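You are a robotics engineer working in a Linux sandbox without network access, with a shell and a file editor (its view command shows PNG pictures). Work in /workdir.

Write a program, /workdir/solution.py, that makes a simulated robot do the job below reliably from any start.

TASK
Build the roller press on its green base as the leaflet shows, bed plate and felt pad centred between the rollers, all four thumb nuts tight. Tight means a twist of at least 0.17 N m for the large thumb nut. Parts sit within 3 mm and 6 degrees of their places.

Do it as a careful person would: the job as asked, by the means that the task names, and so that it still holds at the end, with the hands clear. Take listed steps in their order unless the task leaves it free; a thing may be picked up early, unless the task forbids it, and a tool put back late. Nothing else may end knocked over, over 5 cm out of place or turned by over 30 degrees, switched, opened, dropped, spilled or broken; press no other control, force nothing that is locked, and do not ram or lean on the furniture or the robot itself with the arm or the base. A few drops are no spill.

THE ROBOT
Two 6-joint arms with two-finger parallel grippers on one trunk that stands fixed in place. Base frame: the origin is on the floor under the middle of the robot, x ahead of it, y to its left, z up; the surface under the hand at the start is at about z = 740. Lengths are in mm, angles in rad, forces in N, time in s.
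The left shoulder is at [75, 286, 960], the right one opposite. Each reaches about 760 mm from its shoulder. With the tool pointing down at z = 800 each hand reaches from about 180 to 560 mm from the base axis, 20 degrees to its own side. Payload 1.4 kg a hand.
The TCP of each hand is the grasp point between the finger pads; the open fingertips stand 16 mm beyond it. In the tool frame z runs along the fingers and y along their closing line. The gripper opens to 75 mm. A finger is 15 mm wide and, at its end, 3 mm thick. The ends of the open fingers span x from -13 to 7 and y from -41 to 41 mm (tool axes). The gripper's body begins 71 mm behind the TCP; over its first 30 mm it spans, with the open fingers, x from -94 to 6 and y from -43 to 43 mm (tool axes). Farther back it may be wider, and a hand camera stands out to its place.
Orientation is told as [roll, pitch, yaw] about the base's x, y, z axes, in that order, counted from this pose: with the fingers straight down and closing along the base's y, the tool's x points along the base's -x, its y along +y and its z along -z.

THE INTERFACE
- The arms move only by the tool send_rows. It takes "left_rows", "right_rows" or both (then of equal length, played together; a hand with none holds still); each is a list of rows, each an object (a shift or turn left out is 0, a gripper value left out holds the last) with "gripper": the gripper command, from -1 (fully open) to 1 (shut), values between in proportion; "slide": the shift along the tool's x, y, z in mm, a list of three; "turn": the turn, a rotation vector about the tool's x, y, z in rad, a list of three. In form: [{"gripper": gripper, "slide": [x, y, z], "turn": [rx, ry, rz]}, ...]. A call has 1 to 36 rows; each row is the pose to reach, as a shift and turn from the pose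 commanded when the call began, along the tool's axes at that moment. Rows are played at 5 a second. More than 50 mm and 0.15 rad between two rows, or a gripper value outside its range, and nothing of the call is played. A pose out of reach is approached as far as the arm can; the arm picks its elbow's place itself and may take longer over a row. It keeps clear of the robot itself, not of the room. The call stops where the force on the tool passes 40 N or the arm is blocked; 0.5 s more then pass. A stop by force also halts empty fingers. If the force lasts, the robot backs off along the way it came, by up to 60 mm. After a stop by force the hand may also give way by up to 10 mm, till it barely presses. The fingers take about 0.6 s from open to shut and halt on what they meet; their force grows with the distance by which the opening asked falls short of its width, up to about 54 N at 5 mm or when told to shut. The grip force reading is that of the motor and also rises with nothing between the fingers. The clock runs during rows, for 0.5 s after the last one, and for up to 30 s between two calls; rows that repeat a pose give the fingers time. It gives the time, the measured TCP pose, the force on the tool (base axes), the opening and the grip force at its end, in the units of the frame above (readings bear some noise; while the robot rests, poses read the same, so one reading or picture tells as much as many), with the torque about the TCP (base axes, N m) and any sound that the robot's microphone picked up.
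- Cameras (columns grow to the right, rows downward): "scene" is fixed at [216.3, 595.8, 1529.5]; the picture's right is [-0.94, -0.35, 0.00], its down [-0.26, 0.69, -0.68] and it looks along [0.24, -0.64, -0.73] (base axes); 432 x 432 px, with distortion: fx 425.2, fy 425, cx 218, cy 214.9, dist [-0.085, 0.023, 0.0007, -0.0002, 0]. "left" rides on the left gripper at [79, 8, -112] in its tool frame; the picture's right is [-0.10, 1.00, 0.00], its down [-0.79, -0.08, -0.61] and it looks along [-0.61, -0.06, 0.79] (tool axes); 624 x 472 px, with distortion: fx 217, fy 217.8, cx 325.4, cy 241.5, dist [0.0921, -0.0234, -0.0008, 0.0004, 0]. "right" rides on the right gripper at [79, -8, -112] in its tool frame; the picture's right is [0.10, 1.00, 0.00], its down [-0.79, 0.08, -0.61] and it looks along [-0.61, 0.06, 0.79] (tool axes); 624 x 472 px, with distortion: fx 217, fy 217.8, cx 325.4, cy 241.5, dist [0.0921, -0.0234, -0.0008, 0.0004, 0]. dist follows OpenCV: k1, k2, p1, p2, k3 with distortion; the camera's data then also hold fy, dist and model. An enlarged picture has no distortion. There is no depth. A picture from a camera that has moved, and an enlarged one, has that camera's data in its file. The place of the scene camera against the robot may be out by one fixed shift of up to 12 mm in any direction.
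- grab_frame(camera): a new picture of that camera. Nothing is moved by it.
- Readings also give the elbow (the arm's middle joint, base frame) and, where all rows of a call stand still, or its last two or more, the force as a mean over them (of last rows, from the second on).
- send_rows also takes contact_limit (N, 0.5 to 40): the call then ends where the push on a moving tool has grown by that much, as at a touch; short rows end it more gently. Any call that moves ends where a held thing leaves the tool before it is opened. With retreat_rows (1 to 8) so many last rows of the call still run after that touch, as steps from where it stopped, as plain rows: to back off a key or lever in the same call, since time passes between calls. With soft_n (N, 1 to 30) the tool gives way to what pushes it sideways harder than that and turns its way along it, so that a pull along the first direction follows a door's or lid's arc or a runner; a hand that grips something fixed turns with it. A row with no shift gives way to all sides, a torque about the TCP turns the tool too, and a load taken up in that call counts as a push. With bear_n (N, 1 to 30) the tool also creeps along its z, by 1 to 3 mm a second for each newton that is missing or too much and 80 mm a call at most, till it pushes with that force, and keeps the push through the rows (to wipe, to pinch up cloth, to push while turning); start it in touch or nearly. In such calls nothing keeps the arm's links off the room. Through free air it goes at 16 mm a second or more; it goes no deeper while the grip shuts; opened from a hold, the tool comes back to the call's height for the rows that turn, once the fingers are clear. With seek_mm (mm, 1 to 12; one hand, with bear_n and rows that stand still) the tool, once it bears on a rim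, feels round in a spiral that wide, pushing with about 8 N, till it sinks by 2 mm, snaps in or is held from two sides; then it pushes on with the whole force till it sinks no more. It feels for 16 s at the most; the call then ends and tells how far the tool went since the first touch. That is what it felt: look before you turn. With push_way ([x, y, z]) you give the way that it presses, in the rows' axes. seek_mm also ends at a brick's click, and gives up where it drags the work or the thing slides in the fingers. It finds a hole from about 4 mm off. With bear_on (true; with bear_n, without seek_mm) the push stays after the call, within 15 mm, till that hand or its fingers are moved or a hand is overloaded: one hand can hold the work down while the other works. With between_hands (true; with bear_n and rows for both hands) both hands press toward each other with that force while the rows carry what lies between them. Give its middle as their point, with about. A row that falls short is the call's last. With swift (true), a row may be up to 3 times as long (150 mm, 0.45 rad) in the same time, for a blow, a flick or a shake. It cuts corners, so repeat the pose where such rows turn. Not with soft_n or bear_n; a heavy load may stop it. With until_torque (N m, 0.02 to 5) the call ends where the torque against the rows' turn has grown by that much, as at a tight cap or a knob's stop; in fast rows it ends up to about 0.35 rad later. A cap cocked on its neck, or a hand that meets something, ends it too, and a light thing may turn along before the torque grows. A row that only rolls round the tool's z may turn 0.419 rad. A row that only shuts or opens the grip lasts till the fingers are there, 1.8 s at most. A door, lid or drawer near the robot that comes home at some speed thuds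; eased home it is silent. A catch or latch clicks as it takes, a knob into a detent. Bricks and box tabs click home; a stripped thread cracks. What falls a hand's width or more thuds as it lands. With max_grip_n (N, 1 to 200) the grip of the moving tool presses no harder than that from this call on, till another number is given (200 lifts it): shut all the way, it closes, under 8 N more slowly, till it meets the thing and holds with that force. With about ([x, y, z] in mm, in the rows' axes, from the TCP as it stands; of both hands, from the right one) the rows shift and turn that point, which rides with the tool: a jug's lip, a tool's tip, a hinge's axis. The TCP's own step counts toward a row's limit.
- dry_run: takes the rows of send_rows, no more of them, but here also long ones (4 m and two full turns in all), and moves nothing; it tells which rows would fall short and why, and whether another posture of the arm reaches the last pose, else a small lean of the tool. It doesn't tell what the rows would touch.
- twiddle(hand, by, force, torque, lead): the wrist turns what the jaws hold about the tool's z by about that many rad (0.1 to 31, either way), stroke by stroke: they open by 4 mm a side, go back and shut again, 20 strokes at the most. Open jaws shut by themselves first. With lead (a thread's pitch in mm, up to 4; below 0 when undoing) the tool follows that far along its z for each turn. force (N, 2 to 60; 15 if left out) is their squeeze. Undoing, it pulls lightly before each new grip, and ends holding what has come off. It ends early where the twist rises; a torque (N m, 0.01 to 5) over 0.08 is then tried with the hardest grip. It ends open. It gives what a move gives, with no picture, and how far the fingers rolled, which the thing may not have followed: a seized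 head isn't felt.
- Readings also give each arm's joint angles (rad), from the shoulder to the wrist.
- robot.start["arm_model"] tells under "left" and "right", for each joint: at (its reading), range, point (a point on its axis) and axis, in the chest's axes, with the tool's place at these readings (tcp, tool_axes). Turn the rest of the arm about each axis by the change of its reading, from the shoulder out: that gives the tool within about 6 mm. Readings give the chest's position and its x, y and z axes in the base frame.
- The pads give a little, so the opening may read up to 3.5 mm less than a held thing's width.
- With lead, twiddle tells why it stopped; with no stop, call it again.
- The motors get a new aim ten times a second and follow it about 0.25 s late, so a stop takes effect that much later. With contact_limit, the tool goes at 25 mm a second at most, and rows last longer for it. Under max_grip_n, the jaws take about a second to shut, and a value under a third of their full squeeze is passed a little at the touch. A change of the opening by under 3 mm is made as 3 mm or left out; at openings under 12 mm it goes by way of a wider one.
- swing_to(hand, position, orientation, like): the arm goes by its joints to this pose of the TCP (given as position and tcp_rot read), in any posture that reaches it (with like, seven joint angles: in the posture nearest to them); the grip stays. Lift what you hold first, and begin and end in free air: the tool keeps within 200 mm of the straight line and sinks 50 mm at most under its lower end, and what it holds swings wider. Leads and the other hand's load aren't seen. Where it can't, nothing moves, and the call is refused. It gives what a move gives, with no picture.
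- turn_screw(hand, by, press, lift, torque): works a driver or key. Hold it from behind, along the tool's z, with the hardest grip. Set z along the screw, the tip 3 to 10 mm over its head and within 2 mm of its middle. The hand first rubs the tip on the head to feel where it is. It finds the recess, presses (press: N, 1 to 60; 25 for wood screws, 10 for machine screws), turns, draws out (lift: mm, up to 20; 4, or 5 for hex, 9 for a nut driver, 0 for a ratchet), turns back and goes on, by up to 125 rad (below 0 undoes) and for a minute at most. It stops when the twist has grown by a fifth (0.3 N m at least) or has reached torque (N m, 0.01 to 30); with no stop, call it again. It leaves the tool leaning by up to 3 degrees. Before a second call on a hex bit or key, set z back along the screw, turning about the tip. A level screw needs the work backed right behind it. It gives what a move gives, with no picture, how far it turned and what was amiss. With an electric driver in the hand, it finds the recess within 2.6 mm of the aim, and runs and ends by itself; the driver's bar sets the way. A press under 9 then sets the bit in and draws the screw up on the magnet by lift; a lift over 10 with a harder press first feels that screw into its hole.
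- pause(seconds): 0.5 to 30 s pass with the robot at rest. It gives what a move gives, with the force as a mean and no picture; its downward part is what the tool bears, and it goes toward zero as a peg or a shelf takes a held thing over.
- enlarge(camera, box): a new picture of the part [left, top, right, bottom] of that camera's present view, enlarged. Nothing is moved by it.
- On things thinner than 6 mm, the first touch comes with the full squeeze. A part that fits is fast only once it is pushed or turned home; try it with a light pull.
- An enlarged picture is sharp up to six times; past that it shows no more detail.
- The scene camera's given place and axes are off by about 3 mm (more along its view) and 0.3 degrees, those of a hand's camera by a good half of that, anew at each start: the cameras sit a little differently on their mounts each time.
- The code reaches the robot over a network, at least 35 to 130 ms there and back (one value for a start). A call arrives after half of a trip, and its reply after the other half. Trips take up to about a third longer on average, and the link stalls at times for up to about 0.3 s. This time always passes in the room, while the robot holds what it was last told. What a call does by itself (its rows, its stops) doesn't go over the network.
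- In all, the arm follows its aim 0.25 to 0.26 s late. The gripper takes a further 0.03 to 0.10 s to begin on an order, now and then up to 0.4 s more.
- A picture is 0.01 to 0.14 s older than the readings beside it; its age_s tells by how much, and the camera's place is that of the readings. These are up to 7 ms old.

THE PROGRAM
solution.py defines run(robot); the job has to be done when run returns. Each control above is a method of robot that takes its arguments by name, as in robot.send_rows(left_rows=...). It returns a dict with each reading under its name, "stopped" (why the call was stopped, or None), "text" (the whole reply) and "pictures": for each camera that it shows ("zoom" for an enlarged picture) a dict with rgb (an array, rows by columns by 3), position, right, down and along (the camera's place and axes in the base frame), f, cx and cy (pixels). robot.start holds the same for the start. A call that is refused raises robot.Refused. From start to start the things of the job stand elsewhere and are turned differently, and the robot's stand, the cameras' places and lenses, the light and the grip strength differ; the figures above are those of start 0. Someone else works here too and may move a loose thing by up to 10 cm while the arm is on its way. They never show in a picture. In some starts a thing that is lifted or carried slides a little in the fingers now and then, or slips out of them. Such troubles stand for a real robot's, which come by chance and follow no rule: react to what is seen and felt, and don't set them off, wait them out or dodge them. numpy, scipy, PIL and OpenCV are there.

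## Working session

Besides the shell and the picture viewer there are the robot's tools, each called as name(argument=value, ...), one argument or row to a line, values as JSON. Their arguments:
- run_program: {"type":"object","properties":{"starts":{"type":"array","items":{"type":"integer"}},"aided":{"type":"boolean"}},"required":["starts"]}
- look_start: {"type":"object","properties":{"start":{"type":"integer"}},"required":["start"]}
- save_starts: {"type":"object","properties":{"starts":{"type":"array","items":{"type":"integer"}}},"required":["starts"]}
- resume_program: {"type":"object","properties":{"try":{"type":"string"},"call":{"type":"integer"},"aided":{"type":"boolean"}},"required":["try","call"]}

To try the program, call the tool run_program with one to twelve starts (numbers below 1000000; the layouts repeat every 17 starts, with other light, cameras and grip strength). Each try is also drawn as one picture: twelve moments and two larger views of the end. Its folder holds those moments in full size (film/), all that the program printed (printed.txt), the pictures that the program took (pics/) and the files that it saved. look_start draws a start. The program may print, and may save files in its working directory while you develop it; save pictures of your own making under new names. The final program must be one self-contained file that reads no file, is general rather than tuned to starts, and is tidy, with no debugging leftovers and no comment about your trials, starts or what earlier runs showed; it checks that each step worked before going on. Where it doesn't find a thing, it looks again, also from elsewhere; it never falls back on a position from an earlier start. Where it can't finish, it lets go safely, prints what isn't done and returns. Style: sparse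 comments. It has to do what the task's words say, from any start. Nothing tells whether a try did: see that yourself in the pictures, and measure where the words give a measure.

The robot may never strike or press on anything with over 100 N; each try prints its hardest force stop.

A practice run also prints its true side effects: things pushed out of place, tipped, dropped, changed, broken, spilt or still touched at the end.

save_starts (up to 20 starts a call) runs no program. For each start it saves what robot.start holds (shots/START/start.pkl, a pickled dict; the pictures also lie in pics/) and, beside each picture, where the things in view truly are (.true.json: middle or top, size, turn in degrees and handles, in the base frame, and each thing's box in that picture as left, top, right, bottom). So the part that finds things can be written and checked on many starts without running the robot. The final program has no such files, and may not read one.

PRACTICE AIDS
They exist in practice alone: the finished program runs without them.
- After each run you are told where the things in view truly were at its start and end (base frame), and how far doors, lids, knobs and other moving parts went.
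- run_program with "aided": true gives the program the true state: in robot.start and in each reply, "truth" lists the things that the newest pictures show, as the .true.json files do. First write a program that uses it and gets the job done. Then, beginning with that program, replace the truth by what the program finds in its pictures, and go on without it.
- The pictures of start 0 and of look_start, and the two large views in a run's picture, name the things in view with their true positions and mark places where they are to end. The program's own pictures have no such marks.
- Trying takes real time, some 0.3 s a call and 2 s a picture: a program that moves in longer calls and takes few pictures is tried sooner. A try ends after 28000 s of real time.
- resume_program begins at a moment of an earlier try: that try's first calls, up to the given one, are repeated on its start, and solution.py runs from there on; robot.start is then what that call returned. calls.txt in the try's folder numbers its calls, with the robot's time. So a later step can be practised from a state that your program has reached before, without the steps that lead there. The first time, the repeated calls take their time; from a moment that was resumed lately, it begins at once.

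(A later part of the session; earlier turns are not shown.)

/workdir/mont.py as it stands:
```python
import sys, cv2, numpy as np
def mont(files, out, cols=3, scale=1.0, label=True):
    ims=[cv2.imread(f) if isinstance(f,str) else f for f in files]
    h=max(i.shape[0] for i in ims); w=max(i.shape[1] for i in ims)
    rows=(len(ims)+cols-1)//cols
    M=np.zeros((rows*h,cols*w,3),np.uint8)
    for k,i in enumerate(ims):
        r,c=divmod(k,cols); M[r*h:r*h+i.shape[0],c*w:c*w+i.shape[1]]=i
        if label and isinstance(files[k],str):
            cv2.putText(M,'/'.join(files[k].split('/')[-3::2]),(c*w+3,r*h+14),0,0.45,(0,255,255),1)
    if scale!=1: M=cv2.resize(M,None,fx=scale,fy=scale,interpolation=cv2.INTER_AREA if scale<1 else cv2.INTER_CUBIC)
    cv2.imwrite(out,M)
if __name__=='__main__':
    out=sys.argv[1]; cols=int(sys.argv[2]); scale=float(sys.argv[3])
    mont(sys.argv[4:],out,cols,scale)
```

View /workdir/tmp/m.png

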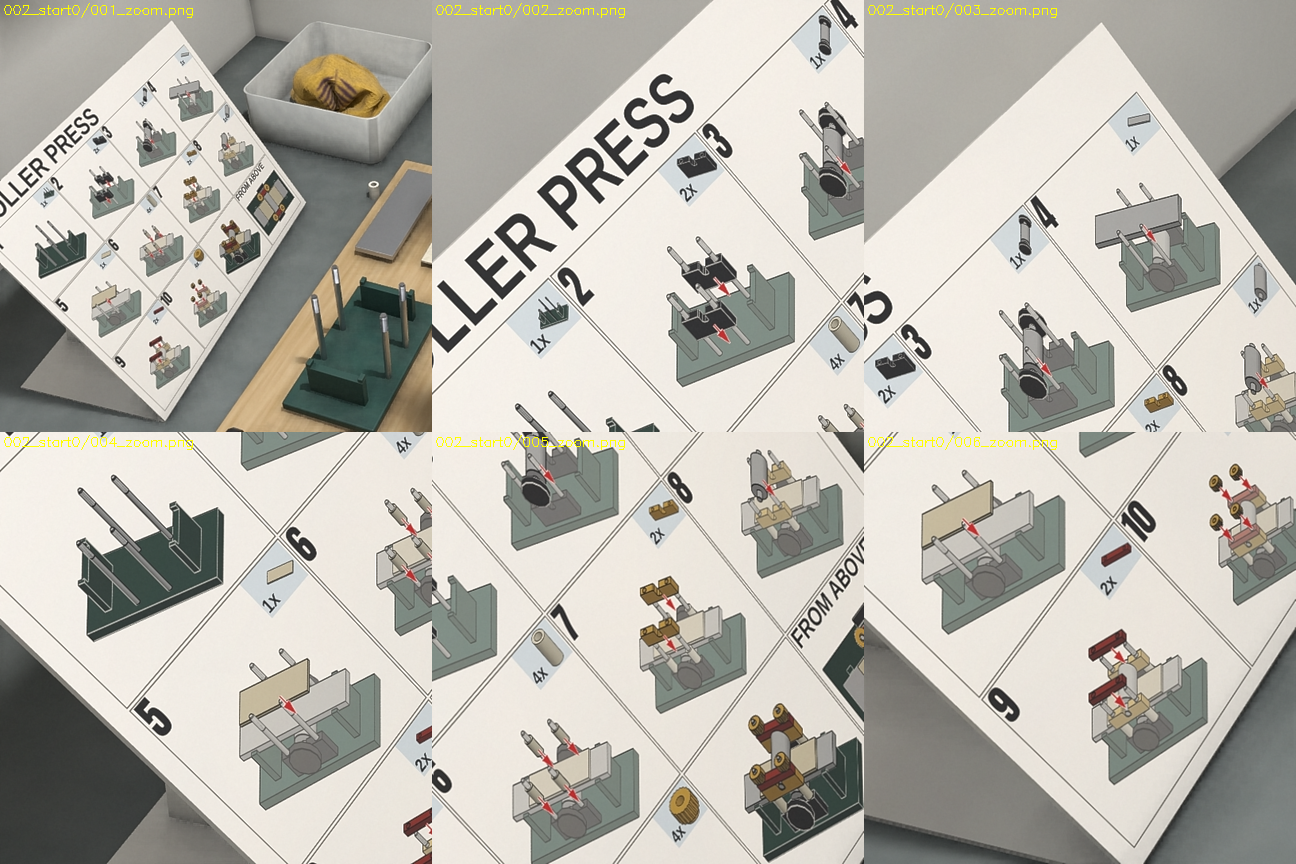

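View /workdir/tmp/m2.png

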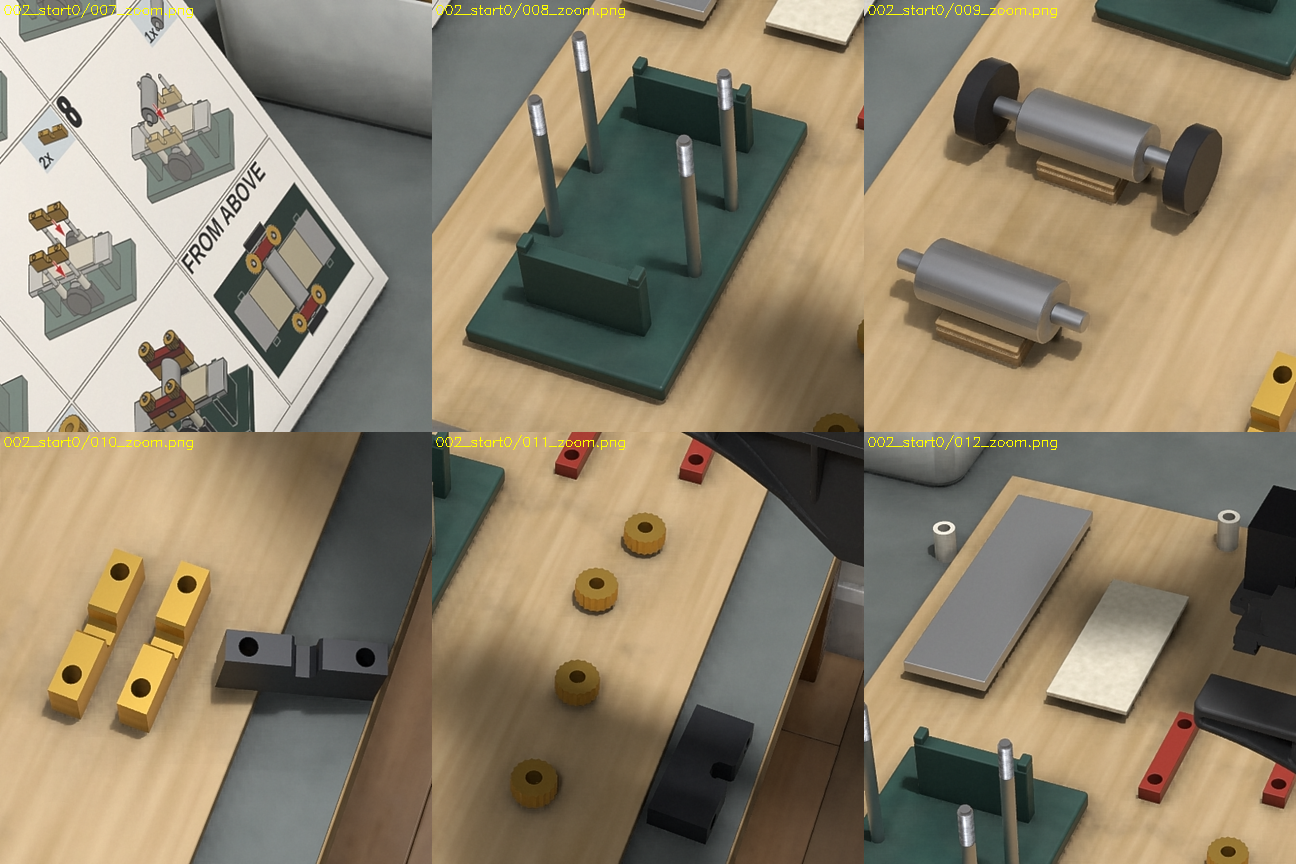

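```bash
cd /workdir; python3 - <<'EOF'
import json,glob
for s in range(4,17):
    d={}
    for c in ('scene','left','right'):
        for t in json.load(open(f'/workdir/shots/{s}/pics/000_{c}.true.json'))['things']:
            d[(t['name'],tuple(t['centre']))]=t
    print('---',s, len(d))
    line=''
    for k in sorted(d):
        t=d[k]; line+=f" {t['name'].split()[0] if 'roller' not in t['name'] else t['name'].split()[0]+'R'}{[int(x) for x in t['centre']]}".replace(', ',',')+f"y{int(t['yaw'])}"+(f" TILT{t['tilt']}" if t['tilt'] and 'roller' not in t['name'] else '')+';'
    print(line)
EOF
python3 mont.py tmp/m.png 3 1 shots/{1,2,3,4,5,6,7,8,9}/pics/000_scene.png;  python3 mont.py tmp/m2.png 3 1 shots/{10,11,12,13,14,15,16,0}/pics/000_scene.png
```

```text
--- 4 16
 black[241,302,763]y1 TILT13; black[347,270,765]y-90; brass[281,371,759]y149; brass[283,443,759]y119; driveR[470,276,773]y-90; green[466,87,808]y-74; hard[428,-150,759]y-90; large[305,177,756]y-90; plainR[470,369,773]y-90; press[520,-175,761]y-90; red[293,-117,754]y-52; red[347,-90,754]y-90; white[273,-270,761]y-66; white[307,-307,761]y-87; white[339,-291,761]y43; white[599,-169,752]y45;
--- 5 16
 black[267,169,765]y-98; black[305,268,765]y168; brass[245,371,758]y170 TILT13; brass[347,380,759]y-90; driveR[470,276,773]y-90; green[455,90,808]y-90; hard[428,-150,759]y-90; large[305,177,756]y-90; plainR[470,369,773]y-90; press[520,-175,761]y-90; red[282,-145,754]y-19; red[348,-25,754]y106; white[281,-183,761]y-89; white[335,-265,761]y-77; white[404,-328,747]y-180 TILT90; white[586,-202,752]y-167;
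--- 6 16
 black[217,198,747]y92 TILT90; black[347,320,765]y-90; brass[295,430,759]y-90; brass[358,467,759]y127; driveR[470,326,773]y-90; green[455,140,808]y-90; hard[428,-100,759]y-90; large[305,227,756]y-90; plainR[470,419,773]y-90; press[520,-125,761]y-90; red[302,-67,754]y-104; red[590,-6,745]y-69; white[272,-280,747]y-174 TILT90; white[316,-207,761]y6; white[341,-112,761]y-124; white[378,-188,761]y-152;
--- 7 16
 black[283,369,756]y-88; black[455,577,765]y41; brass[318,482,759]y-17; brass[397,480,759]y-90; driveR[520,376,773]y-90; green[505,190,808]y-90; hard[478,-50,759]y-90; large[355,277,756]y-90; plainR[520,469,773]y-90; press[570,-75,761]y-90; red[332,32,754]y-12; red[397,10,754]y-90; white[353,-118,761]y158; white[379,-167,761]y43; white[485,-192,761]y70; white[501,-138,761]y142;
--- 8 16
 black[230,185,761]y47 TILT11; black[434,428,765]y69; brass[269,322,759]y58; brass[347,330,759]y-90; driveR[470,226,773]y-90; green[455,40,808]y-90; hard[428,-200,759]y-90; large[305,127,756]y-90; plainR[470,319,773]y-90; press[520,-225,761]y-90; red[295,-140,754]y-90; red[585,-124,745]y90; white[345,-239,761]y-45; white[376,-258,761]y-87; white[397,-341,761]y-10; white[431,-328,761]y-172;
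--- 9 16
 black[213,340,747]y119 TILT90; black[218,246,747]y-60 TILT90; brass[266,461,759]y-89; brass[347,430,759]y-90; driveR[470,326,773]y-90; green[455,140,808]y-90; hard[428,-100,759]y-90; large[305,227,756]y-90; plainR[470,419,773]y-90; press[520,-125,761]y-90; red[348,-16,754]y0; red[568,59,754]y-157; white[315,-163,761]y-36; white[358,-193,761]y-32; white[402,-191,761]y-150; white[446,-245,761]y133;
--- 10 16
 black[283,254,762]y-149 TILT11; black[285,167,762]y25 TILT11; brass[305,425,759]y-80; brass[397,380,759]y-90; driveR[520,276,773]y-90; green[505,90,808]y-90; hard[478,-150,759]y-90; large[355,177,756]y-90; plainR[520,369,773]y-90; press[570,-175,761]y-90; red[391,-123,754]y-70; red[600,24,754]y73; white[383,-331,747]y10 TILT90; white[418,-193,761]y166; white[462,-243,761]y-155; white[468,-281,761]y153;
--- 11 16
 black[218,135,747]y-119 TILT90; black[237,242,763]y-174 TILT11; brass[264,389,759]y89; brass[317,391,759]y75; driveR[470,276,773]y-90; green[455,90,808]y-90; hard[428,-150,759]y-90; large[305,177,756]y-90; plainR[470,369,773]y-90; press[520,-175,761]y-90; red[303,-135,754]y166; red[411,-50,754]y-176; white[271,-228,761]y-99; white[278,-260,761]y79; white[404,-245,761]y18; white[450,-255,761]y-98;
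--- 12 16
 black[322,289,747]y-107 TILT90; black[331,172,761]y-56 TILT12; brass[369,416,759]y-161; brass[447,380,759]y-90; driveR[570,276,773]y-90; green[555,90,808]y-90; hard[528,-150,759]y-90; large[405,177,756]y-90; plainR[570,369,773]y-90; press[620,-175,761]y-90; red[395,-90,754]y-90; red[665,67,754]y165; white[408,-283,761]y148; white[464,-199,761]y-30; white[526,-243,761]y-127; white[570,-265,761]y22;
--- 13 16
 black[270,325,747]y82 TILT90; black[397,320,765]y-90; brass[305,478,759]y115; brass[413,489,759]y176; driveR[520,326,773]y-90; green[492,133,808]y111; hard[478,-100,759]y-90; large[355,227,756]y-90; plainR[520,419,773]y-90; press[570,-125,761]y-90; red[351,-3,754]y142; red[647,-38,745]y-96; white[322,-121,761]y165; white[388,-271,752]y32; white[449,-251,761]y9; white[637,-171,752]y109;
--- 14 16
 black[339,385,763]y-14 TILT12; black[342,219,764]y164 TILT13; brass[341,454,756]y109 TILT21; brass[435,467,759]y-99; driveR[570,326,773]y-90; green[555,140,808]y-90; hard[528,-100,759]y-90; large[425,240,756]y59; plainR[570,419,773]y-90; press[620,-125,761]y-90; red[389,-57,754]y27; red[698,-46,745]y-93; white[373,-256,761]y-174; white[425,-183,761]y-152; white[524,-185,761]y163; white[681,-136,752]y161;
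--- 15 16
 black[262,211,747]y-108 TILT90; black[287,313,763]y175 TILT11; brass[317,415,759]y20; brass[378,374,759]y176; driveR[520,276,773]y-90; green[508,107,808]y99; hard[478,-150,759]y-90; large[355,177,756]y-90; plainR[520,369,773]y-90; press[570,-175,761]y-90; red[350,-151,754]y119; red[630,55,751]y74 TILT20; white[386,-303,761]y-144; white[458,-259,761]y14; white[494,-233,761]y9; white[516,-298,761]y105;
--- 16 16
 black[321,-50,747]y-70 TILT90; black[331,163,762]y-144 TILT10; brass[392,371,759]y-91; brass[454,354,759]y60; driveR[570,226,773]y-90; green[555,40,808]y-90; hard[528,-200,759]y-90; large[405,127,756]y-90; plainR[570,319,773]y-90; press[620,-225,761]y-90; red[381,-160,754]y-97; red[494,-111,754]y-176; white[368,-318,761]y-50; white[432,-241,761]y-106; white[500,-332,761]y154; white[538,-293,761]y175;
```

View /workdir/tmp/m.png

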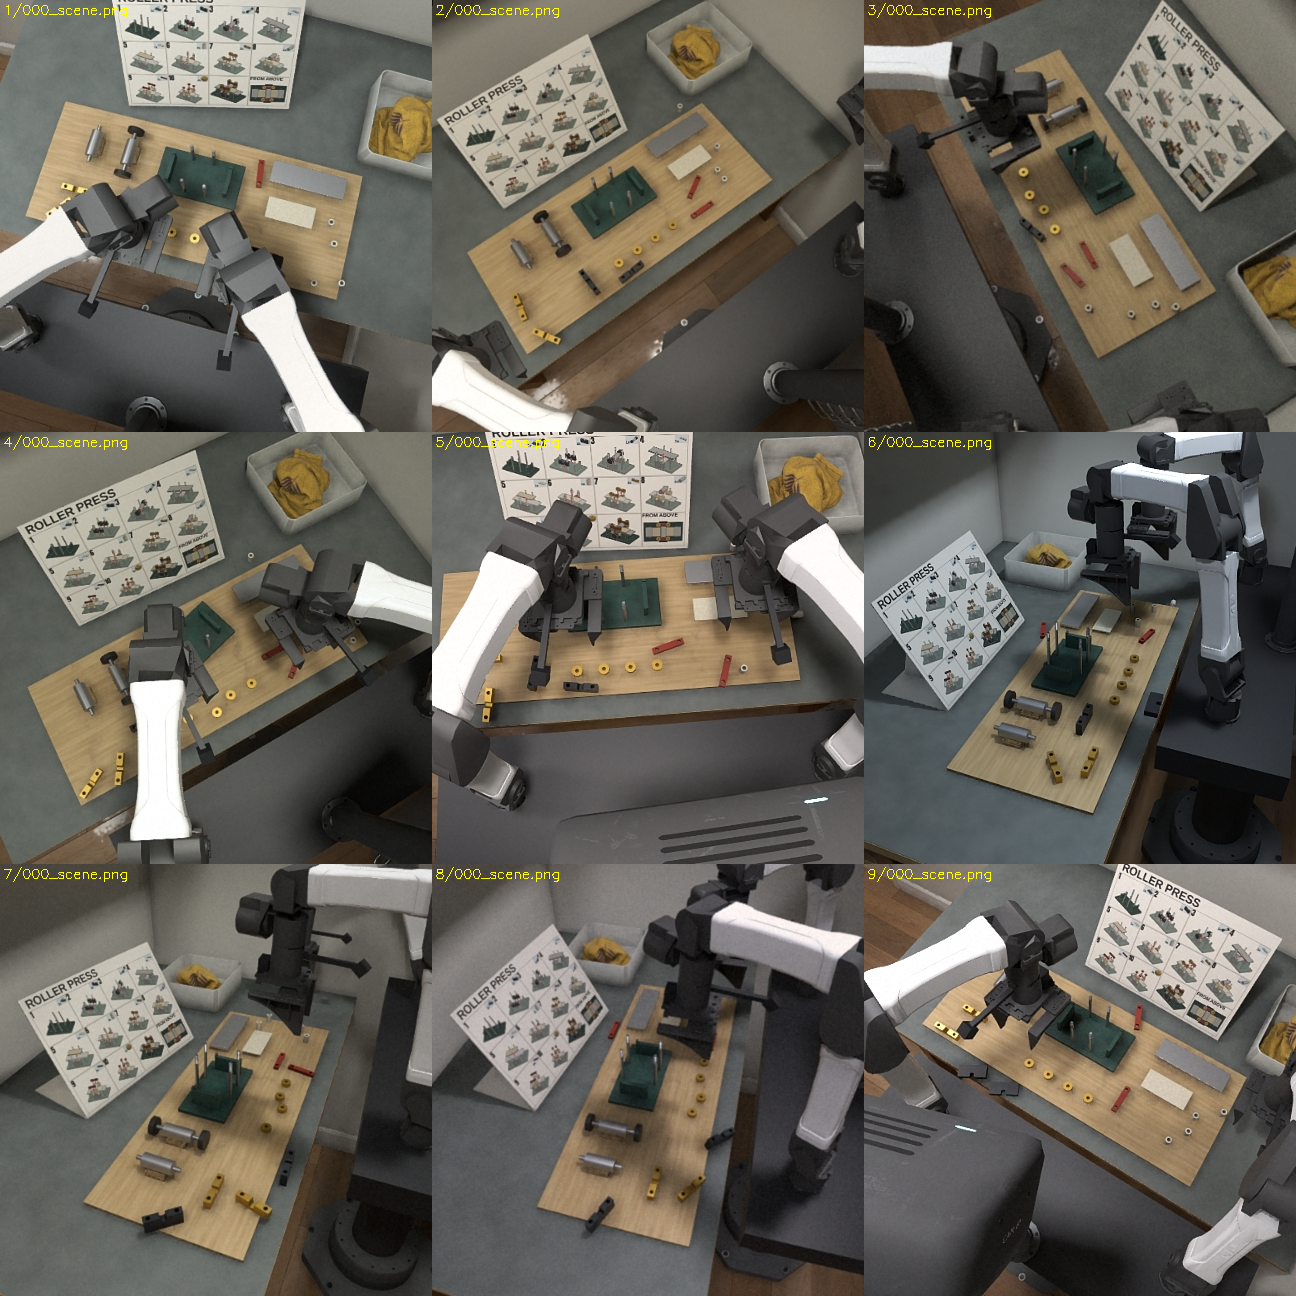

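View /workdir/tmp/m2.png

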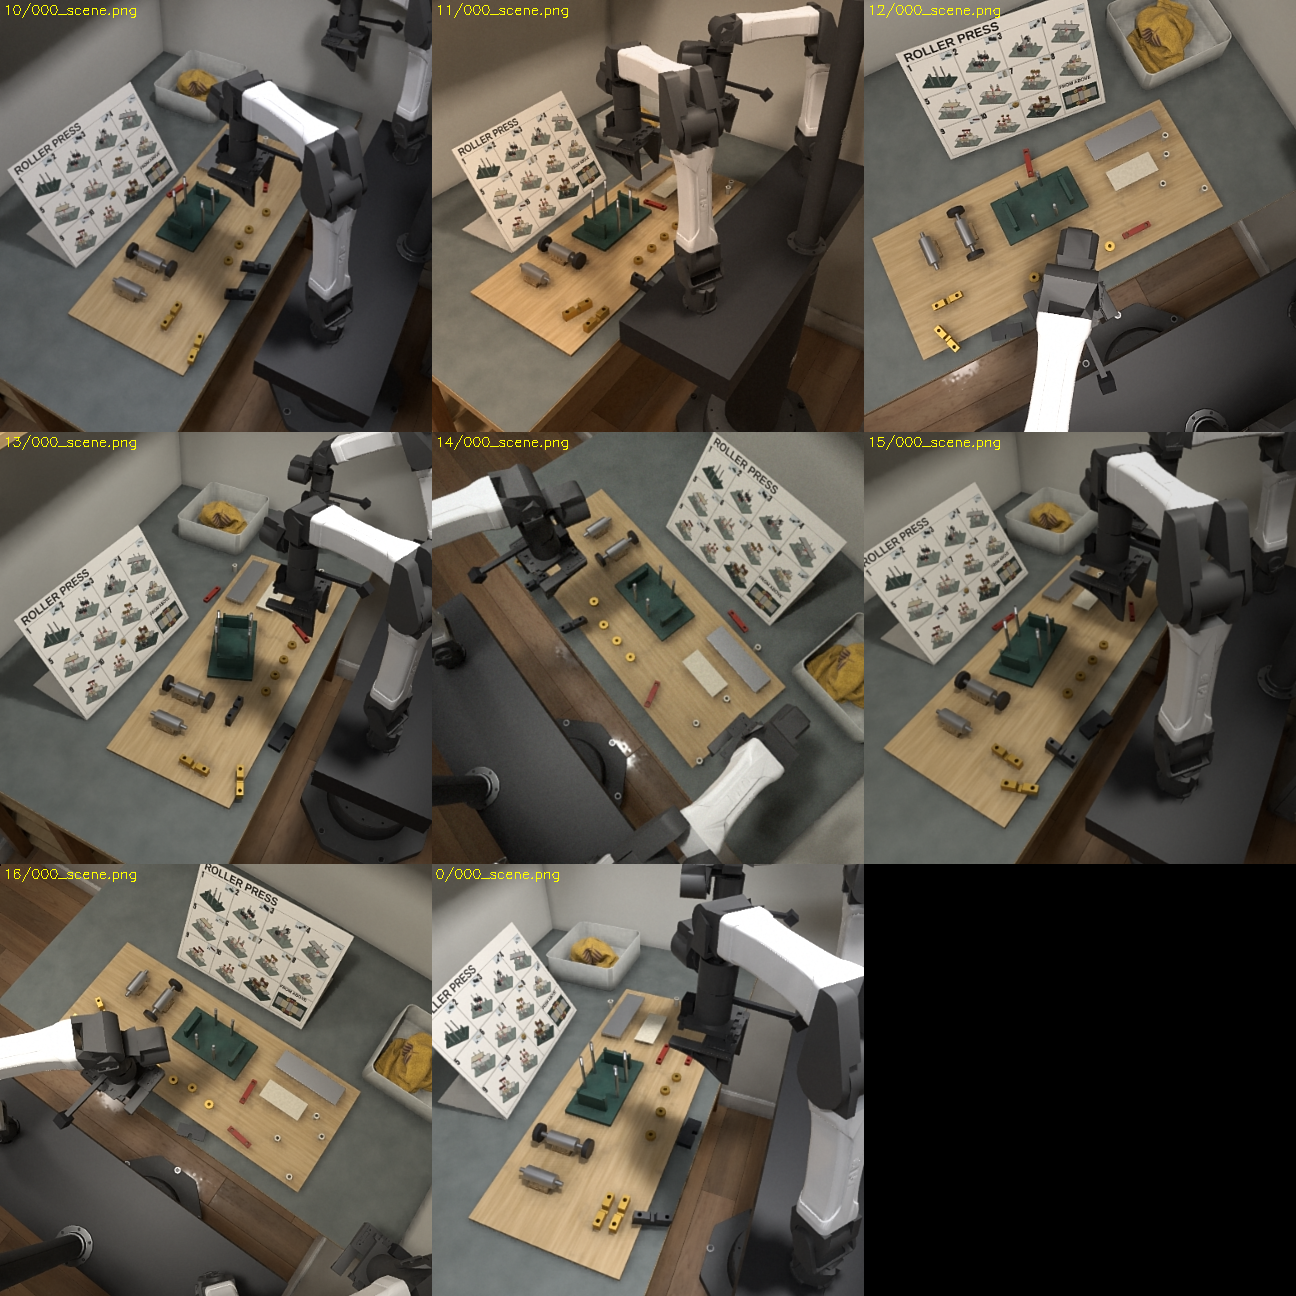

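```bash
cd /workdir; python3 - <<'EOF'
import pickle, numpy as np
np.set_printoptions(precision=3,suppress=True,linewidth=200)
for s in range(17):
    st=pickle.load(open(f'shots/{s}/start.pkl','rb'))
    p=st['pictures']
    print(s, st['chest position'], st['left_position'], st['left_tcp_rot'], st['right_position'], st['right_tcp_rot'])
    print('    scene',p['scene']['position'],p['scene']['f'],p['scene']['rgb'].shape, 'L',p['left']['f'],p['left']['cx'],p['left']['cy'],p['left']['dist'],p['left']['rgb'].shape,'R',p['right']['f'],p['right']['cx'])
print(st.keys()); print(p['left'].keys())
EOF
python3 mont.py tmp/m.png 2 1 shots/{1,6,9,14}/pics/000_left.png; which gcc g++ cc; python3 -c "import numba" ; pip list 2>/dev/null | head -50
```

```text
0 [0.1, 0.0, 960.0] [263.8, 70.7, 1022.1] [0.0, -0.007, -0.014] [320.4, -229.8, 1020.5] [0.009, 0.003, 0.007]
    scene [ 216.3  595.8 1529.5] 425.2 (432, 432, 3) L 217.0 325.4 241.5 [ 0.092 -0.023 -0.001  0.     0.   ] (472, 624, 3) R 217.0 325.4
1 [0.2, -0.1, 960.2] [256.2, 96.9, 1021.9] [0.002, -0.01, -0.012] [246.9, -115.0, 1020.5] [-0.002, 0.0, 0.017]
    scene [ 239.   -74.8 1827.3] 436.8 (432, 432, 3) L 217.0 325.4 241.5 [ 0.092 -0.023 -0.001  0.     0.   ] (472, 624, 3) R 217.0 325.4
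2 [-0.2, -0.0, 960.3] [274.1, 449.4, 1017.1] [0.012, 0.003, 0.009] [253.1, -478.5, 1018.7] [-0.009, 0.004, -0.012]
    scene [ 141.7  214.2 1820.4] 419.0 (432, 432, 3) L 217.0 325.4 241.5 [ 0.092 -0.023 -0.001  0.     0.   ] (472, 624, 3) R 217.0 325.4
3 [-0.1, 0.1, 960.0] [288.4, 171.4, 1021.9] [0.009, -0.003, -0.009] [291.0, -424.0, 1018.6] [-0.004, 0.002, -0.007]
    scene [ 241.  -296.4 1837.9] 468.3 (432, 432, 3) L 217.0 325.4 241.5 [ 0.092 -0.023 -0.001  0.     0.   ] (472, 624, 3) R 217.0 325.4
4 [-0.2, 0.1, 960.1] [284.8, 171.7, 1022.4] [-0.009, 0.004, -0.007] [258.2, -85.7, 1022.0] [0.0, 0.002, 0.015]
    scene [ 166.6  172.8 1820.6] 444.6 (432, 432, 3) L 217.0 325.4 241.5 [ 0.092 -0.023 -0.001  0.     0.   ] (472, 624, 3) R 217.0 325.4
5 [-0.1, 0.0, 960.0] [294.0, 159.1, 1021.0] [0.005, -0.003, -0.014] [297.7, -149.8, 1020.9] [-0.003, 0.0, 0.01]
    scene [  42.3   44.4 1779. ] 481.1 (432, 432, 3) L 217.0 325.4 241.5 [ 0.092 -0.023 -0.001  0.     0.   ] (472, 624, 3) R 217.0 325.4
6 [-0.1, 0.1, 960.0] [294.4, 162.4, 1021.9] [0.01, -0.007, -0.003] [263.5, -72.7, 1020.8] [0.004, -0.009, 0.016]
    scene [  56.9 1129.7 1573.7] 524.1 (432, 432, 3) L 217.0 325.4 241.5 [ 0.092 -0.023 -0.001  0.     0.   ] (472, 624, 3) R 217.0 325.4
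7 [0.1, 0.0, 959.9] [315.4, 235.3, 1021.2] [-0.009, 0.001, -0.007] [396.5, -300.0, 882.9] [0.01, -0.002, 0.005]
    scene [ 198.3  966.  1434.7] 436.8 (432, 432, 3) L 217.0 325.4 241.5 [ 0.092 -0.023 -0.001  0.     0.   ] (472, 624, 3) R 217.0 325.4
8 [0.1, -0.1, 960.0] [292.5, 154.9, 1020.6] [-0.007, 0.012, -0.009] [255.7, -94.7, 1020.6] [-0.004, 0.0, 0.014]
    scene [ 258.7  719.8 1543.6] 407.0 (432, 432, 3) L 217.0 325.4 241.5 [ 0.092 -0.023 -0.001  0.     0.   ] (472, 624, 3) R 217.0 325.4
9 [0.1, -0.1, 959.9] [272.2, 191.8, 1020.9] [-0.008, 0.0, -0.01] [397.0, -300.4, 882.3] [-0.012, 0.0, 0.016]
    scene [  27.2 -105.3 1763.5] 428.7 (432, 432, 3) L 217.0 325.4 241.5 [ 0.092 -0.023 -0.001  0.     0.   ] (472, 624, 3) R 217.0 325.4
10 [-0.1, -0.2, 960.0] [298.8, 149.4, 1022.5] [-0.01, 0.0, -0.004] [274.8, -448.7, 1017.0] [-0.009, 0.005, -0.01]
    scene [   4.3  870.7 1836. ] 524.1 (432, 432, 3) L 217.0 325.4 241.5 [ 0.092 -0.023 -0.001  0.     0.   ] (472, 624, 3) R 217.0 325.4
11 [-0.0, 0.0, 960.0] [295.6, 152.0, 1021.9] [-0.009, 0.003, -0.01] [246.5, -109.1, 1021.5] [-0.001, 0.016, 0.012]
    scene [-285.8  962.9 1623.6] 524.1 (432, 432, 3) L 217.0 325.4 241.5 [ 0.092 -0.023 -0.001  0.     0.   ] (472, 624, 3) R 217.0 325.4
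12 [-0.1, 0.1, 959.9] [248.9, 115.2, 1022.6] [0.001, -0.012, -0.009] [272.9, -448.3, 1017.9] [-0.007, 0.005, -0.01]
    scene [ 277.5  118.7 1860. ] 465.4 (432, 432, 3) L 217.0 325.4 241.5 [ 0.092 -0.023 -0.001  0.     0.   ] (472, 624, 3) R 217.0 325.4
13 [-0.0, -0.0, 960.0] [271.9, 190.9, 1022.2] [-0.009, 0.003, -0.011] [396.9, -300.4, 882.7] [0.011, -0.002, 0.007]
    scene [ 102.1  969.6 1809.5] 520.4 (432, 432, 3) L 217.0 325.4 241.5 [ 0.092 -0.023 -0.001  0.     0.   ] (472, 624, 3) R 217.0 325.4
14 [-0.0, -0.2, 960.0] [320.1, 232.0, 1020.9] [-0.005, 0.0, -0.003] [396.8, -300.1, 882.4] [-0.011, 0.0, 0.018]
    scene [ 269.8 -212.3 1762.2] 400.9 (432, 432, 3) L 217.0 325.4 241.5 [ 0.092 -0.023 -0.001  0.     0.   ] (472, 624, 3) R 217.0 325.4
15 [0.0, 0.2, 960.0] [255.2, 101.0, 1022.7] [0.002, -0.009, -0.009] [257.1, -89.1, 1021.9] [-0.004, -0.002, 0.017]
    scene [  44.1  653.3 1528.7] 416.4 (432, 432, 3) L 217.0 325.4 241.5 [ 0.092 -0.023 -0.001  0.     0.   ] (472, 624, 3) R 217.0 325.4
16 [0.0, 0.2, 960.0] [261.0, 71.9, 1022.6] [-0.014, 0.005, -0.01] [243.3, -487.2, 1019.2] [-0.009, 0.002, -0.01]
    scene [ 232.9 -194.7 1847.8] 422.1 (432, 432, 3) L 217.0 325.4 241.5 [ 0.092 -0.023 -0.001  0.     0.   ] (472, 624, 3) R 217.0 325.4
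dict_keys(['stopped', 'text', 'clock', 'left_position', 'left_tcp_rot', 'left_wrist_force', 'left_torque', 'left_gripper_width', 'left_gripper_force', 'left_joint angles', 'left_elbow', 'right_position', 'right_tcp_rot', 'right_wrist_force', 'right_torque', 'right_gripper_width', 'right_gripper_force', 'right_joint angles', 'right_elbow', 'chest position', 'chest axes', 'pictures', 'arm_model'])
dict_keys(['position', 'right', 'down', 'along', 'f', 'cx', 'cy', 'fy', 'dist', 'model', 'age_s', 'rgb'])which: no gcc in (/usr/local/sbin:/usr/local/bin:/usr/sbin:/usr/bin:/sbin:/bin)
which: no g++ in (/usr/local/sbin:/usr/local/bin:/usr/sbin:/usr/bin:/sbin:/bin)
which: no cc in (/usr/local/sbin:/usr/local/bin:/usr/sbin:/usr/bin:/sbin:/bin)
Traceback (most recent call last):
  File "<string>", line 1, in <module>
    import numba
ModuleNotFoundError: No module named 'numba'
```

View /workdir/tmp/m.png

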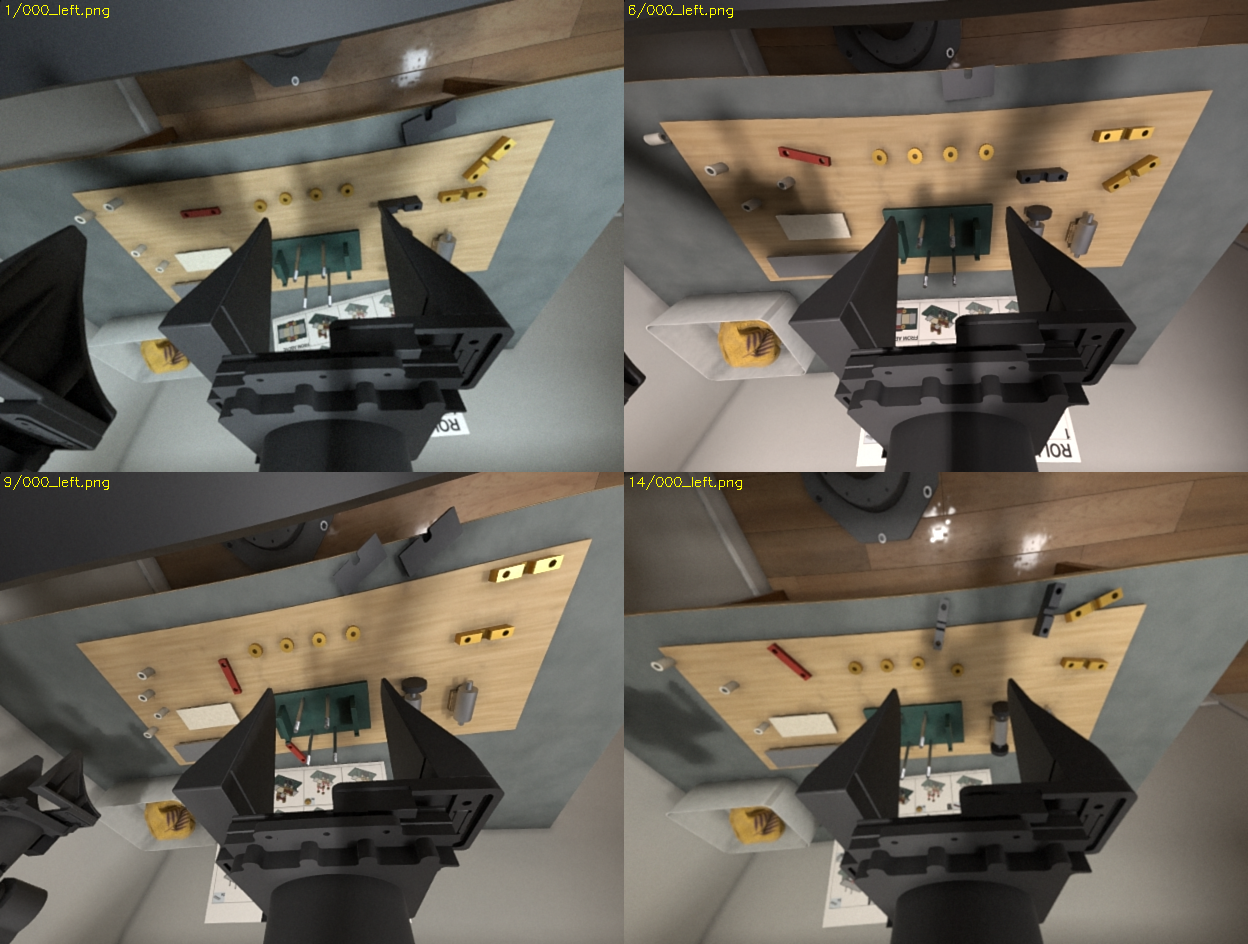

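```bash
cd /workdir; cat > kin.py <<'EOF'
import numpy as np
from scipy.spatial.transform import Rotation as Rot
def rv(v): return Rot.from_rotvec(v).as_matrix()
def T_(R=np.eye(3),p=(0,0,0)):
    T=np.eye(4); T[:3,:3]=R; T[:3,3]=p; return T
DOWN=np.diag([-1.,1,-1])
def rpy2R(r): return Rot.from_euler('xyz',r).as_matrix()@DOWN
def R2rpy(R): return Rot.from_matrix(R@DOWN).as_euler('xyz')
J=[0,1,3,4,5,6]
class Kin:
    def __init__(s,start,hand):
        m=start['arm_model'][hand]
        c=np.array(start['chest position'])
        s.q0=np.array(m['at'])[J]; s.lim=np.array(m['range'])[J]
        s.pt=np.array(m['point'])[J]+c; s.ax=np.array(m['axis'])[J]; s.ax/=np.linalg.norm(s.ax,axis=1)[:,None]
        u,_,vt=np.linalg.svd(np.array(m['tool_axes']).T)
        s.T0=T_(u@vt,np.array(m['tcp'])+c)
    def chain(s,q):
        T=np.eye(4); out=[]
        for i in range(6):
            out.append((T[:3,:3]@s.ax[i],T[:3,:3]@s.pt[i]+T[:3,3]))
            R=rv(s.ax[i]*(q[i]-s.q0[i])); T=T@T_(R,s.pt[i]-R@s.pt[i])
        return T@s.T0,out
    def fk(s,q): return s.chain(q)[0]
    def ik(s,T,q=None,it=60):
        q=np.array(s.q0 if q is None else q)
        for _ in range(it):
            F,ch=s.chain(q)
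            e=np.r_[T[:3,3]-F[:3,3],200*Rot.from_matrix(T[:3,:3]@F[:3,:3].T).as_rotvec()]
            if np.abs(e).max()<0.02: break
            Jm=np.array([np.r_[np.cross(a,F[:3,3]-p),200*a] for a,p in ch]).T
            d=np.linalg.solve(Jm.T@Jm+25*np.eye(6),Jm.T@e)
            q=np.clip(q+d*min(1,0.4/np.abs(d).max()),s.lim[:,0],s.lim[:,1])
        return q,np.abs(e).max()
EOF
python3 - <<'EOF'
import pickle, numpy as np
from kin import *
np.set_printoptions(precision=3,suppress=True,linewidth=200)
st=pickle.load(open('shots/0/start.pkl','rb'))
for h in ('left','right'):
    K=Kin(st,h)
    print(K.T0, rpy2R(st[h+'_tcp_rot']))
    T,ch=K.chain(np.zeros(6)); print(T); 
    for a,p in ch: print(a,p)
    for s in range(1,17,4):
        s2=pickle.load(open(f'shots/{s}/start.pkl','rb'))
        F=K.fk(np.array(s2[h+'_joint angles'])[J]); print(F[:3,3]-s2[h+'_position'],R2rpy(F[:3,:3])-s2[h+'_tcp_rot'])
        p=s2['pictures'][h]; Tt=T_(rpy2R(s2[h+'_tcp_rot']),s2[h+'_position']); C=T_(np.array([p['right'],p['down'],p['along']]).T,p['position'])
        X=np.linalg.inv(Tt)@C; print('   cam',X[:3,3],X[:3,0],X[:3,2])
EOF
cat > solution.py <<'EOF'
import sys,time; sys.path.insert(0,'/workdir')
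from kin import *
import pickle,os
np.set_printoptions(precision=3,suppress=True,linewidth=200)
def run(robot):
    print(os.getcwd())
    t=time.time()
    r=robot.send_rows(left_rows=[{'slide':[0,0,10*i]} for i in range(1,4)])
    print(time.time()-t, r.keys(), r['pictures'].keys()); print(r['text']); t=time.time()
    r=robot.send_rows(left_rows=[{'slide':[0,0,0]} for i in range(1,30)])
    print(time.time()-t); print(r['text']); t=time.time()
    r=robot.grab_frame(camera='left')
    print(time.time()-t, r.keys(), r['pictures'].keys()); print(r['text']); t=time.time()
    r=robot.enlarge(camera='left',box=[250,150,400,300])
    print(time.time()-t, r.keys(), r['pictures'].keys(), r['pictures']['zoom']['rgb'].shape); print(r['text']); t=time.time()
    r=robot.enlarge(camera='left',box=[250,150,450,250])
    print(time.time()-t, r.keys(), r['pictures'].keys(), r['pictures']['zoom']['rgb'].shape); print(r['text']); t=time.time()
    r=robot.enlarge(camera='left',box=[0,0,624,472])
    print(time.time()-t, r.keys(), r['pictures'].keys(), r['pictures']['zoom']['rgb'].shape); print(r['text']); t=time.time()
    r=robot.pause(seconds=1)
    print(time.time()-t, r.keys()); print(r['text']); t=time.time()
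    r=robot.dry_run(left_rows=[{'slide':[-400,0,100]}])
    print(time.time()-t, r.keys()); print(r['text']); t=time.time()
    r=robot.swing_to(hand='left',position=[400,100,920],orientation=[0,-0.3,0])
    print(time.time()-t, r.keys()); print(r['text']); t=time.time()
    r=robot.send_rows(left_rows=[{'gripper':1}])
    print(time.time()-t); print(r['text']); t=time.time()
EOF
```

```text
[[  -1.       0.013    0.007  263.9  ]
 [   0.013    1.      -0.      70.9  ]
 [  -0.008   -0.      -1.    1022.2  ]
 [   0.       0.       0.       1.   ]] [[-1.     0.014  0.007]
 [ 0.014  1.    -0.   ]
 [-0.007 -0.    -1.   ]]
[[   1.       0.      -0.      64.131]
 [  -0.       0.      -1.     133.612]
 [  -0.       1.       0.    1543.075]
 [   0.       0.       0.       1.   ]]
[ 0.  0. -1.] [ 60.1 300.  919.1]
[-0.  1.  0.] [ 80.121 299.927 960.   ]
[-0.  1.  0.] [  80.096  299.963 1224.034]
[-0.  1. -0.] [  20.158  299.958 1469.041]
[-1. -0. -0.] [ -19.323  299.958 1542.97 ]
[ 0.  1. -0.] [  20.145  264.586 1542.994]
[ 0.359  0.239 -0.073] [ 0.001 -0.     0.001]
   cam [  77.893    9.478 -112.766] [-0.097  0.995 -0.   ] [-0.61 -0.06  0.79]
[ 0.305 -0.141 -0.329] [ 0.001 -0.001  0.   ]
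   cam [  78.191    9.165 -112.591] [-0.097  0.995 -0.   ] [-0.608 -0.059  0.791]
[-0.159  0.204  0.157] [-0.001  0.001 -0.002]
   cam [  78.211    9.815 -112.982] [-0.099  0.995  0.002] [-0.607 -0.062  0.792]
[-0.152  0.58  -0.048] [0.001 0.001 0.   ]
   cam [  78.059    9.531 -112.757] [-0.096  0.995  0.002] [-0.608 -0.06   0.791]
[[  -1.      -0.007   -0.004  320.5  ]
 [  -0.007    1.       0.009 -229.6  ]
 [   0.004    0.009   -1.    1020.7  ]
 [   0.       0.       0.       1.   ]] [[-1.    -0.007 -0.003]
 [-0.007  1.     0.009]
 [ 0.003  0.009 -1.   ]]
[[   1.      -0.      -0.      63.945]
 [   0.       0.       1.    -133.685]
 [  -0.      -1.       0.    1543.017]
 [   0.       0.       0.       1.   ]]
[0. 0. 1.] [  60.1 -300.   919.1]
[-0.  1.  0.] [  80.09  -300.022  960.   ]
[-0.  1.  0.] [  80.07  -299.959 1223.993]
[-0.  1. -0.] [  20.032 -299.963 1468.991]
[ 1.  0. -0.] [ -19.509 -299.981 1543.001]
[-0.  1.  0.] [  20.028 -264.685 1543.063]
[0.1   0.041 0.227] [-0.    -0.001  0.001]
   cam [  79.253   -8.576 -111.083] [0.097 0.995 0.   ] [-0.61   0.059  0.79 ]
[ 0.269 -0.18   0.244] [-0.001 -0.     0.   ]
   cam [  78.885   -8.446 -111.375] [0.098 0.995 0.002] [-0.609  0.059  0.791]
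[0.117 0.376 0.066] [-0. -0.  0.]
   cam [  79.123   -8.37  -111.208] [0.096 0.995 0.   ] [-0.609  0.059  0.791]
[0.443 0.024 0.604] [-0.    -0.002  0.   ]
   cam [  78.947   -8.422 -111.357] [0.098 0.995 0.002] [-0.609  0.059  0.791]
```

run_program(
  starts=[0],
)

```text
start 0: the program ran to its end; ended at 12 s after 10 calls; force stops 0; side effects: none; picture: runs/003_start0/film.png
truly, at the start (base frame, mm): green press base middle [555.0, -10.0, 808.0], turned -90.0 degrees; black saddle middle [328.0, 44.0, 747.0], turned 87.0 degrees; brass saddle middle [395.0, 280.0, 759.0], turned -90.0 degrees; red bar middle [395.0, -190.0, 754.0], turned -90.0 degrees; black saddle middle [334.0, 269.0, 762.0], turned 20.0 degrees; brass saddle middle [426.0, 285.0, 759.0], turned -90.0 degrees; red bar middle [465.0, -168.0, 754.0], turned 89.0 degrees; drive roller middle [570.0, 176.0, 773.0], turned -90.0 degrees; press bed plate middle [620.0, -275.0, 761.0], turned -90.0 degrees; hard felt pad middle [528.0, -250.0, 759.0], turned -90.0 degrees; plain steel roller middle [570.0, 269.0, 773.0], turned -90.0 degrees; white spacer middle [499.0, -386.0, 761.0], turned 40.0 degrees; white spacer middle [441.0, -418.0, 752.0], turned -41.0 degrees; white spacer middle [467.0, -379.0, 761.0], turned 165.0 degrees; white spacer middle [681.0, -317.0, 752.0], turned -172.0 degrees; large thumb nut middle [404.0, 88.0, 756.0], turned 170.0 degrees
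truly, at the end (base frame, mm): green press base middle [555.0, -10.0, 808.0], turned -90.0 degrees; black saddle middle [328.0, 44.0, 747.0], turned 87.0 degrees; brass saddle middle [395.0, 280.0, 759.0], turned -90.0 degrees; red bar middle [395.0, -190.0, 754.0], turned -90.0 degrees; black saddle middle [334.0, 269.0, 762.0], turned 20.0 degrees; brass saddle middle [426.0, 285.0, 759.0], turned -90.0 degrees; red bar middle [465.0, -168.0, 754.0], turned 89.0 degrees; drive roller middle [570.0, 176.0, 773.0], turned -90.0 degrees; press bed plate middle [620.0, -275.0, 761.0], turned -90.0 degrees; hard felt pad middle [528.0, -250.0, 759.0], turned -90.0 degrees; plain steel roller middle [570.0, 269.0, 773.0], turned -90.0 degrees; white spacer middle [499.0, -386.0, 761.0], turned 40.0 degrees; white spacer middle [441.0, -418.0, 752.0], turned -41.0 degrees; white spacer middle [467.0, -379.0, 761.0], turned 165.0 degrees; white spacer middle [681.0, -317.0, 752.0], turned -172.0 degrees; large thumb nut middle [404.0, 88.0, 756.0], turned 170.0 degrees
.02, 0.02, 0.01]
right_gripper_width: 74.9
right_gripper_force: 0.1
right_joint angles: [0.222, 0.168, 0.0, 1.482, 1.494, 1.56, 0.216]
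right_elbow: [122.4, -286.1, 1220.1]
chest position: [0.1, 0.0, 960.0]
chest axes: [[1.0, 0.0, 0.0], [0.0, 1.0, 0.0], [0.0, 0.0, 1.0]]
0.12646269798278809 dict_keys(['stopped', 'text', 'left hand would fall short', 'pictures'])
left hand would fall short: row 1 (row 1: joint 4 at its end (1 is at the shoulder); short by 253.0 mm and 0.0 rad; no clear posture reaches the last pose from here)
0.5433700084686279 dict_keys(['stopped', 'text', 'clock', 'left_position', 'left_tcp_rot', 'left_wrist_force', 'left_torque', 'left_gripper_width', 'left_gripper_force', 'left_joint angles', 'left_elbow', 'right_position', 'right_tcp_rot', 'right_wrist_force', 'right_torque', 'right_gripper_width', 'right_gripper_force', 'right_joint angles', 'right_elbow', 'chest position', 'chest axes', 'pictures'])
clock: 10.7
left_position: [390.7, 103.3, 923.3]
left_tcp_rot: [-0.003, -0.256, 0.033]
left_wrist_force: [1.3, 0.7, 1.4]
left_torque: [0.0, 0.09, 0.06]
left_gripper_width: 74.9
left_gripper_force: 0.2
left_joint angles: [0.534, 0.386, 0.0, 1.573, 0.963, 1.705, 0.552]
left_elbow: [162.9, 239.0, 1205.0]
right_position: [320.4, -230.0, 1020.5]
right_tcp_rot: [0.009, 0.003, 0.007]
right_wrist_force: [0.1, 0.6, -0.3]
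right_torque: [0.01, 0.01, 0.01]
right_gripper_width: 74.9
right_gripper_force: 0.2
right_joint angles: [0.222, 0.168, 0.0, 1.482, 1.494, 1.56, 0.216]
right_elbow: [122.4, -286.1, 1220.1]
chest position: [0.1, 0.0, 960.0]
chest axes: [[1.0, 0.0, 0.0], [0.0, 1.0, 0.0], [0.0, 0.0, 1.0]]
0.6317758560180664
clock: 11.9
left_position: [400.2, 100.4, 924.1]
left_tcp_rot: [-0.009, -0.299, 0.014]
left_wrist_force: [0.7, -0.1, 1.2]
left_mean force: [0.91, 0.34, 1.25]
left_torque: [0.01, 0.02, -0.03]
left_gripper_width: 0.0
left_gripper_force: 41.4
left_joint angles: [0.536, 0.386, 0.0, 1.573, 0.922, 1.717, 0.529]
left_elbow: [162.9, 239.0, 1205.0]
right_position: [320.4, -230.0, 1020.5]
right_tcp_rot: [0.009, 0.003, 0.007]
right_wrist_force: [0.2, -0.3, 1.0]
right_mean force: [-0.02, 0.08, -0.05]
right_torque: [-0.04, -0.01, 0.0]
right_gripper_width: 74.9
right_gripper_force: 0.1
right_joint angles: [0.222, 0.168, 0.0, 1.482, 1.494, 1.56, 0.216]
right_elbow: [122.4, -286.1, 1220.1]
left joints allow a turn about the tool's z of: [2.618, -1.571]
chest position: [0.1, 0.0, 960.0]
chest axes: [[1.0, 0.0, 0.0], [0.0, 1.0, 0.0], [0.0, 0.0, 1.0]]
```

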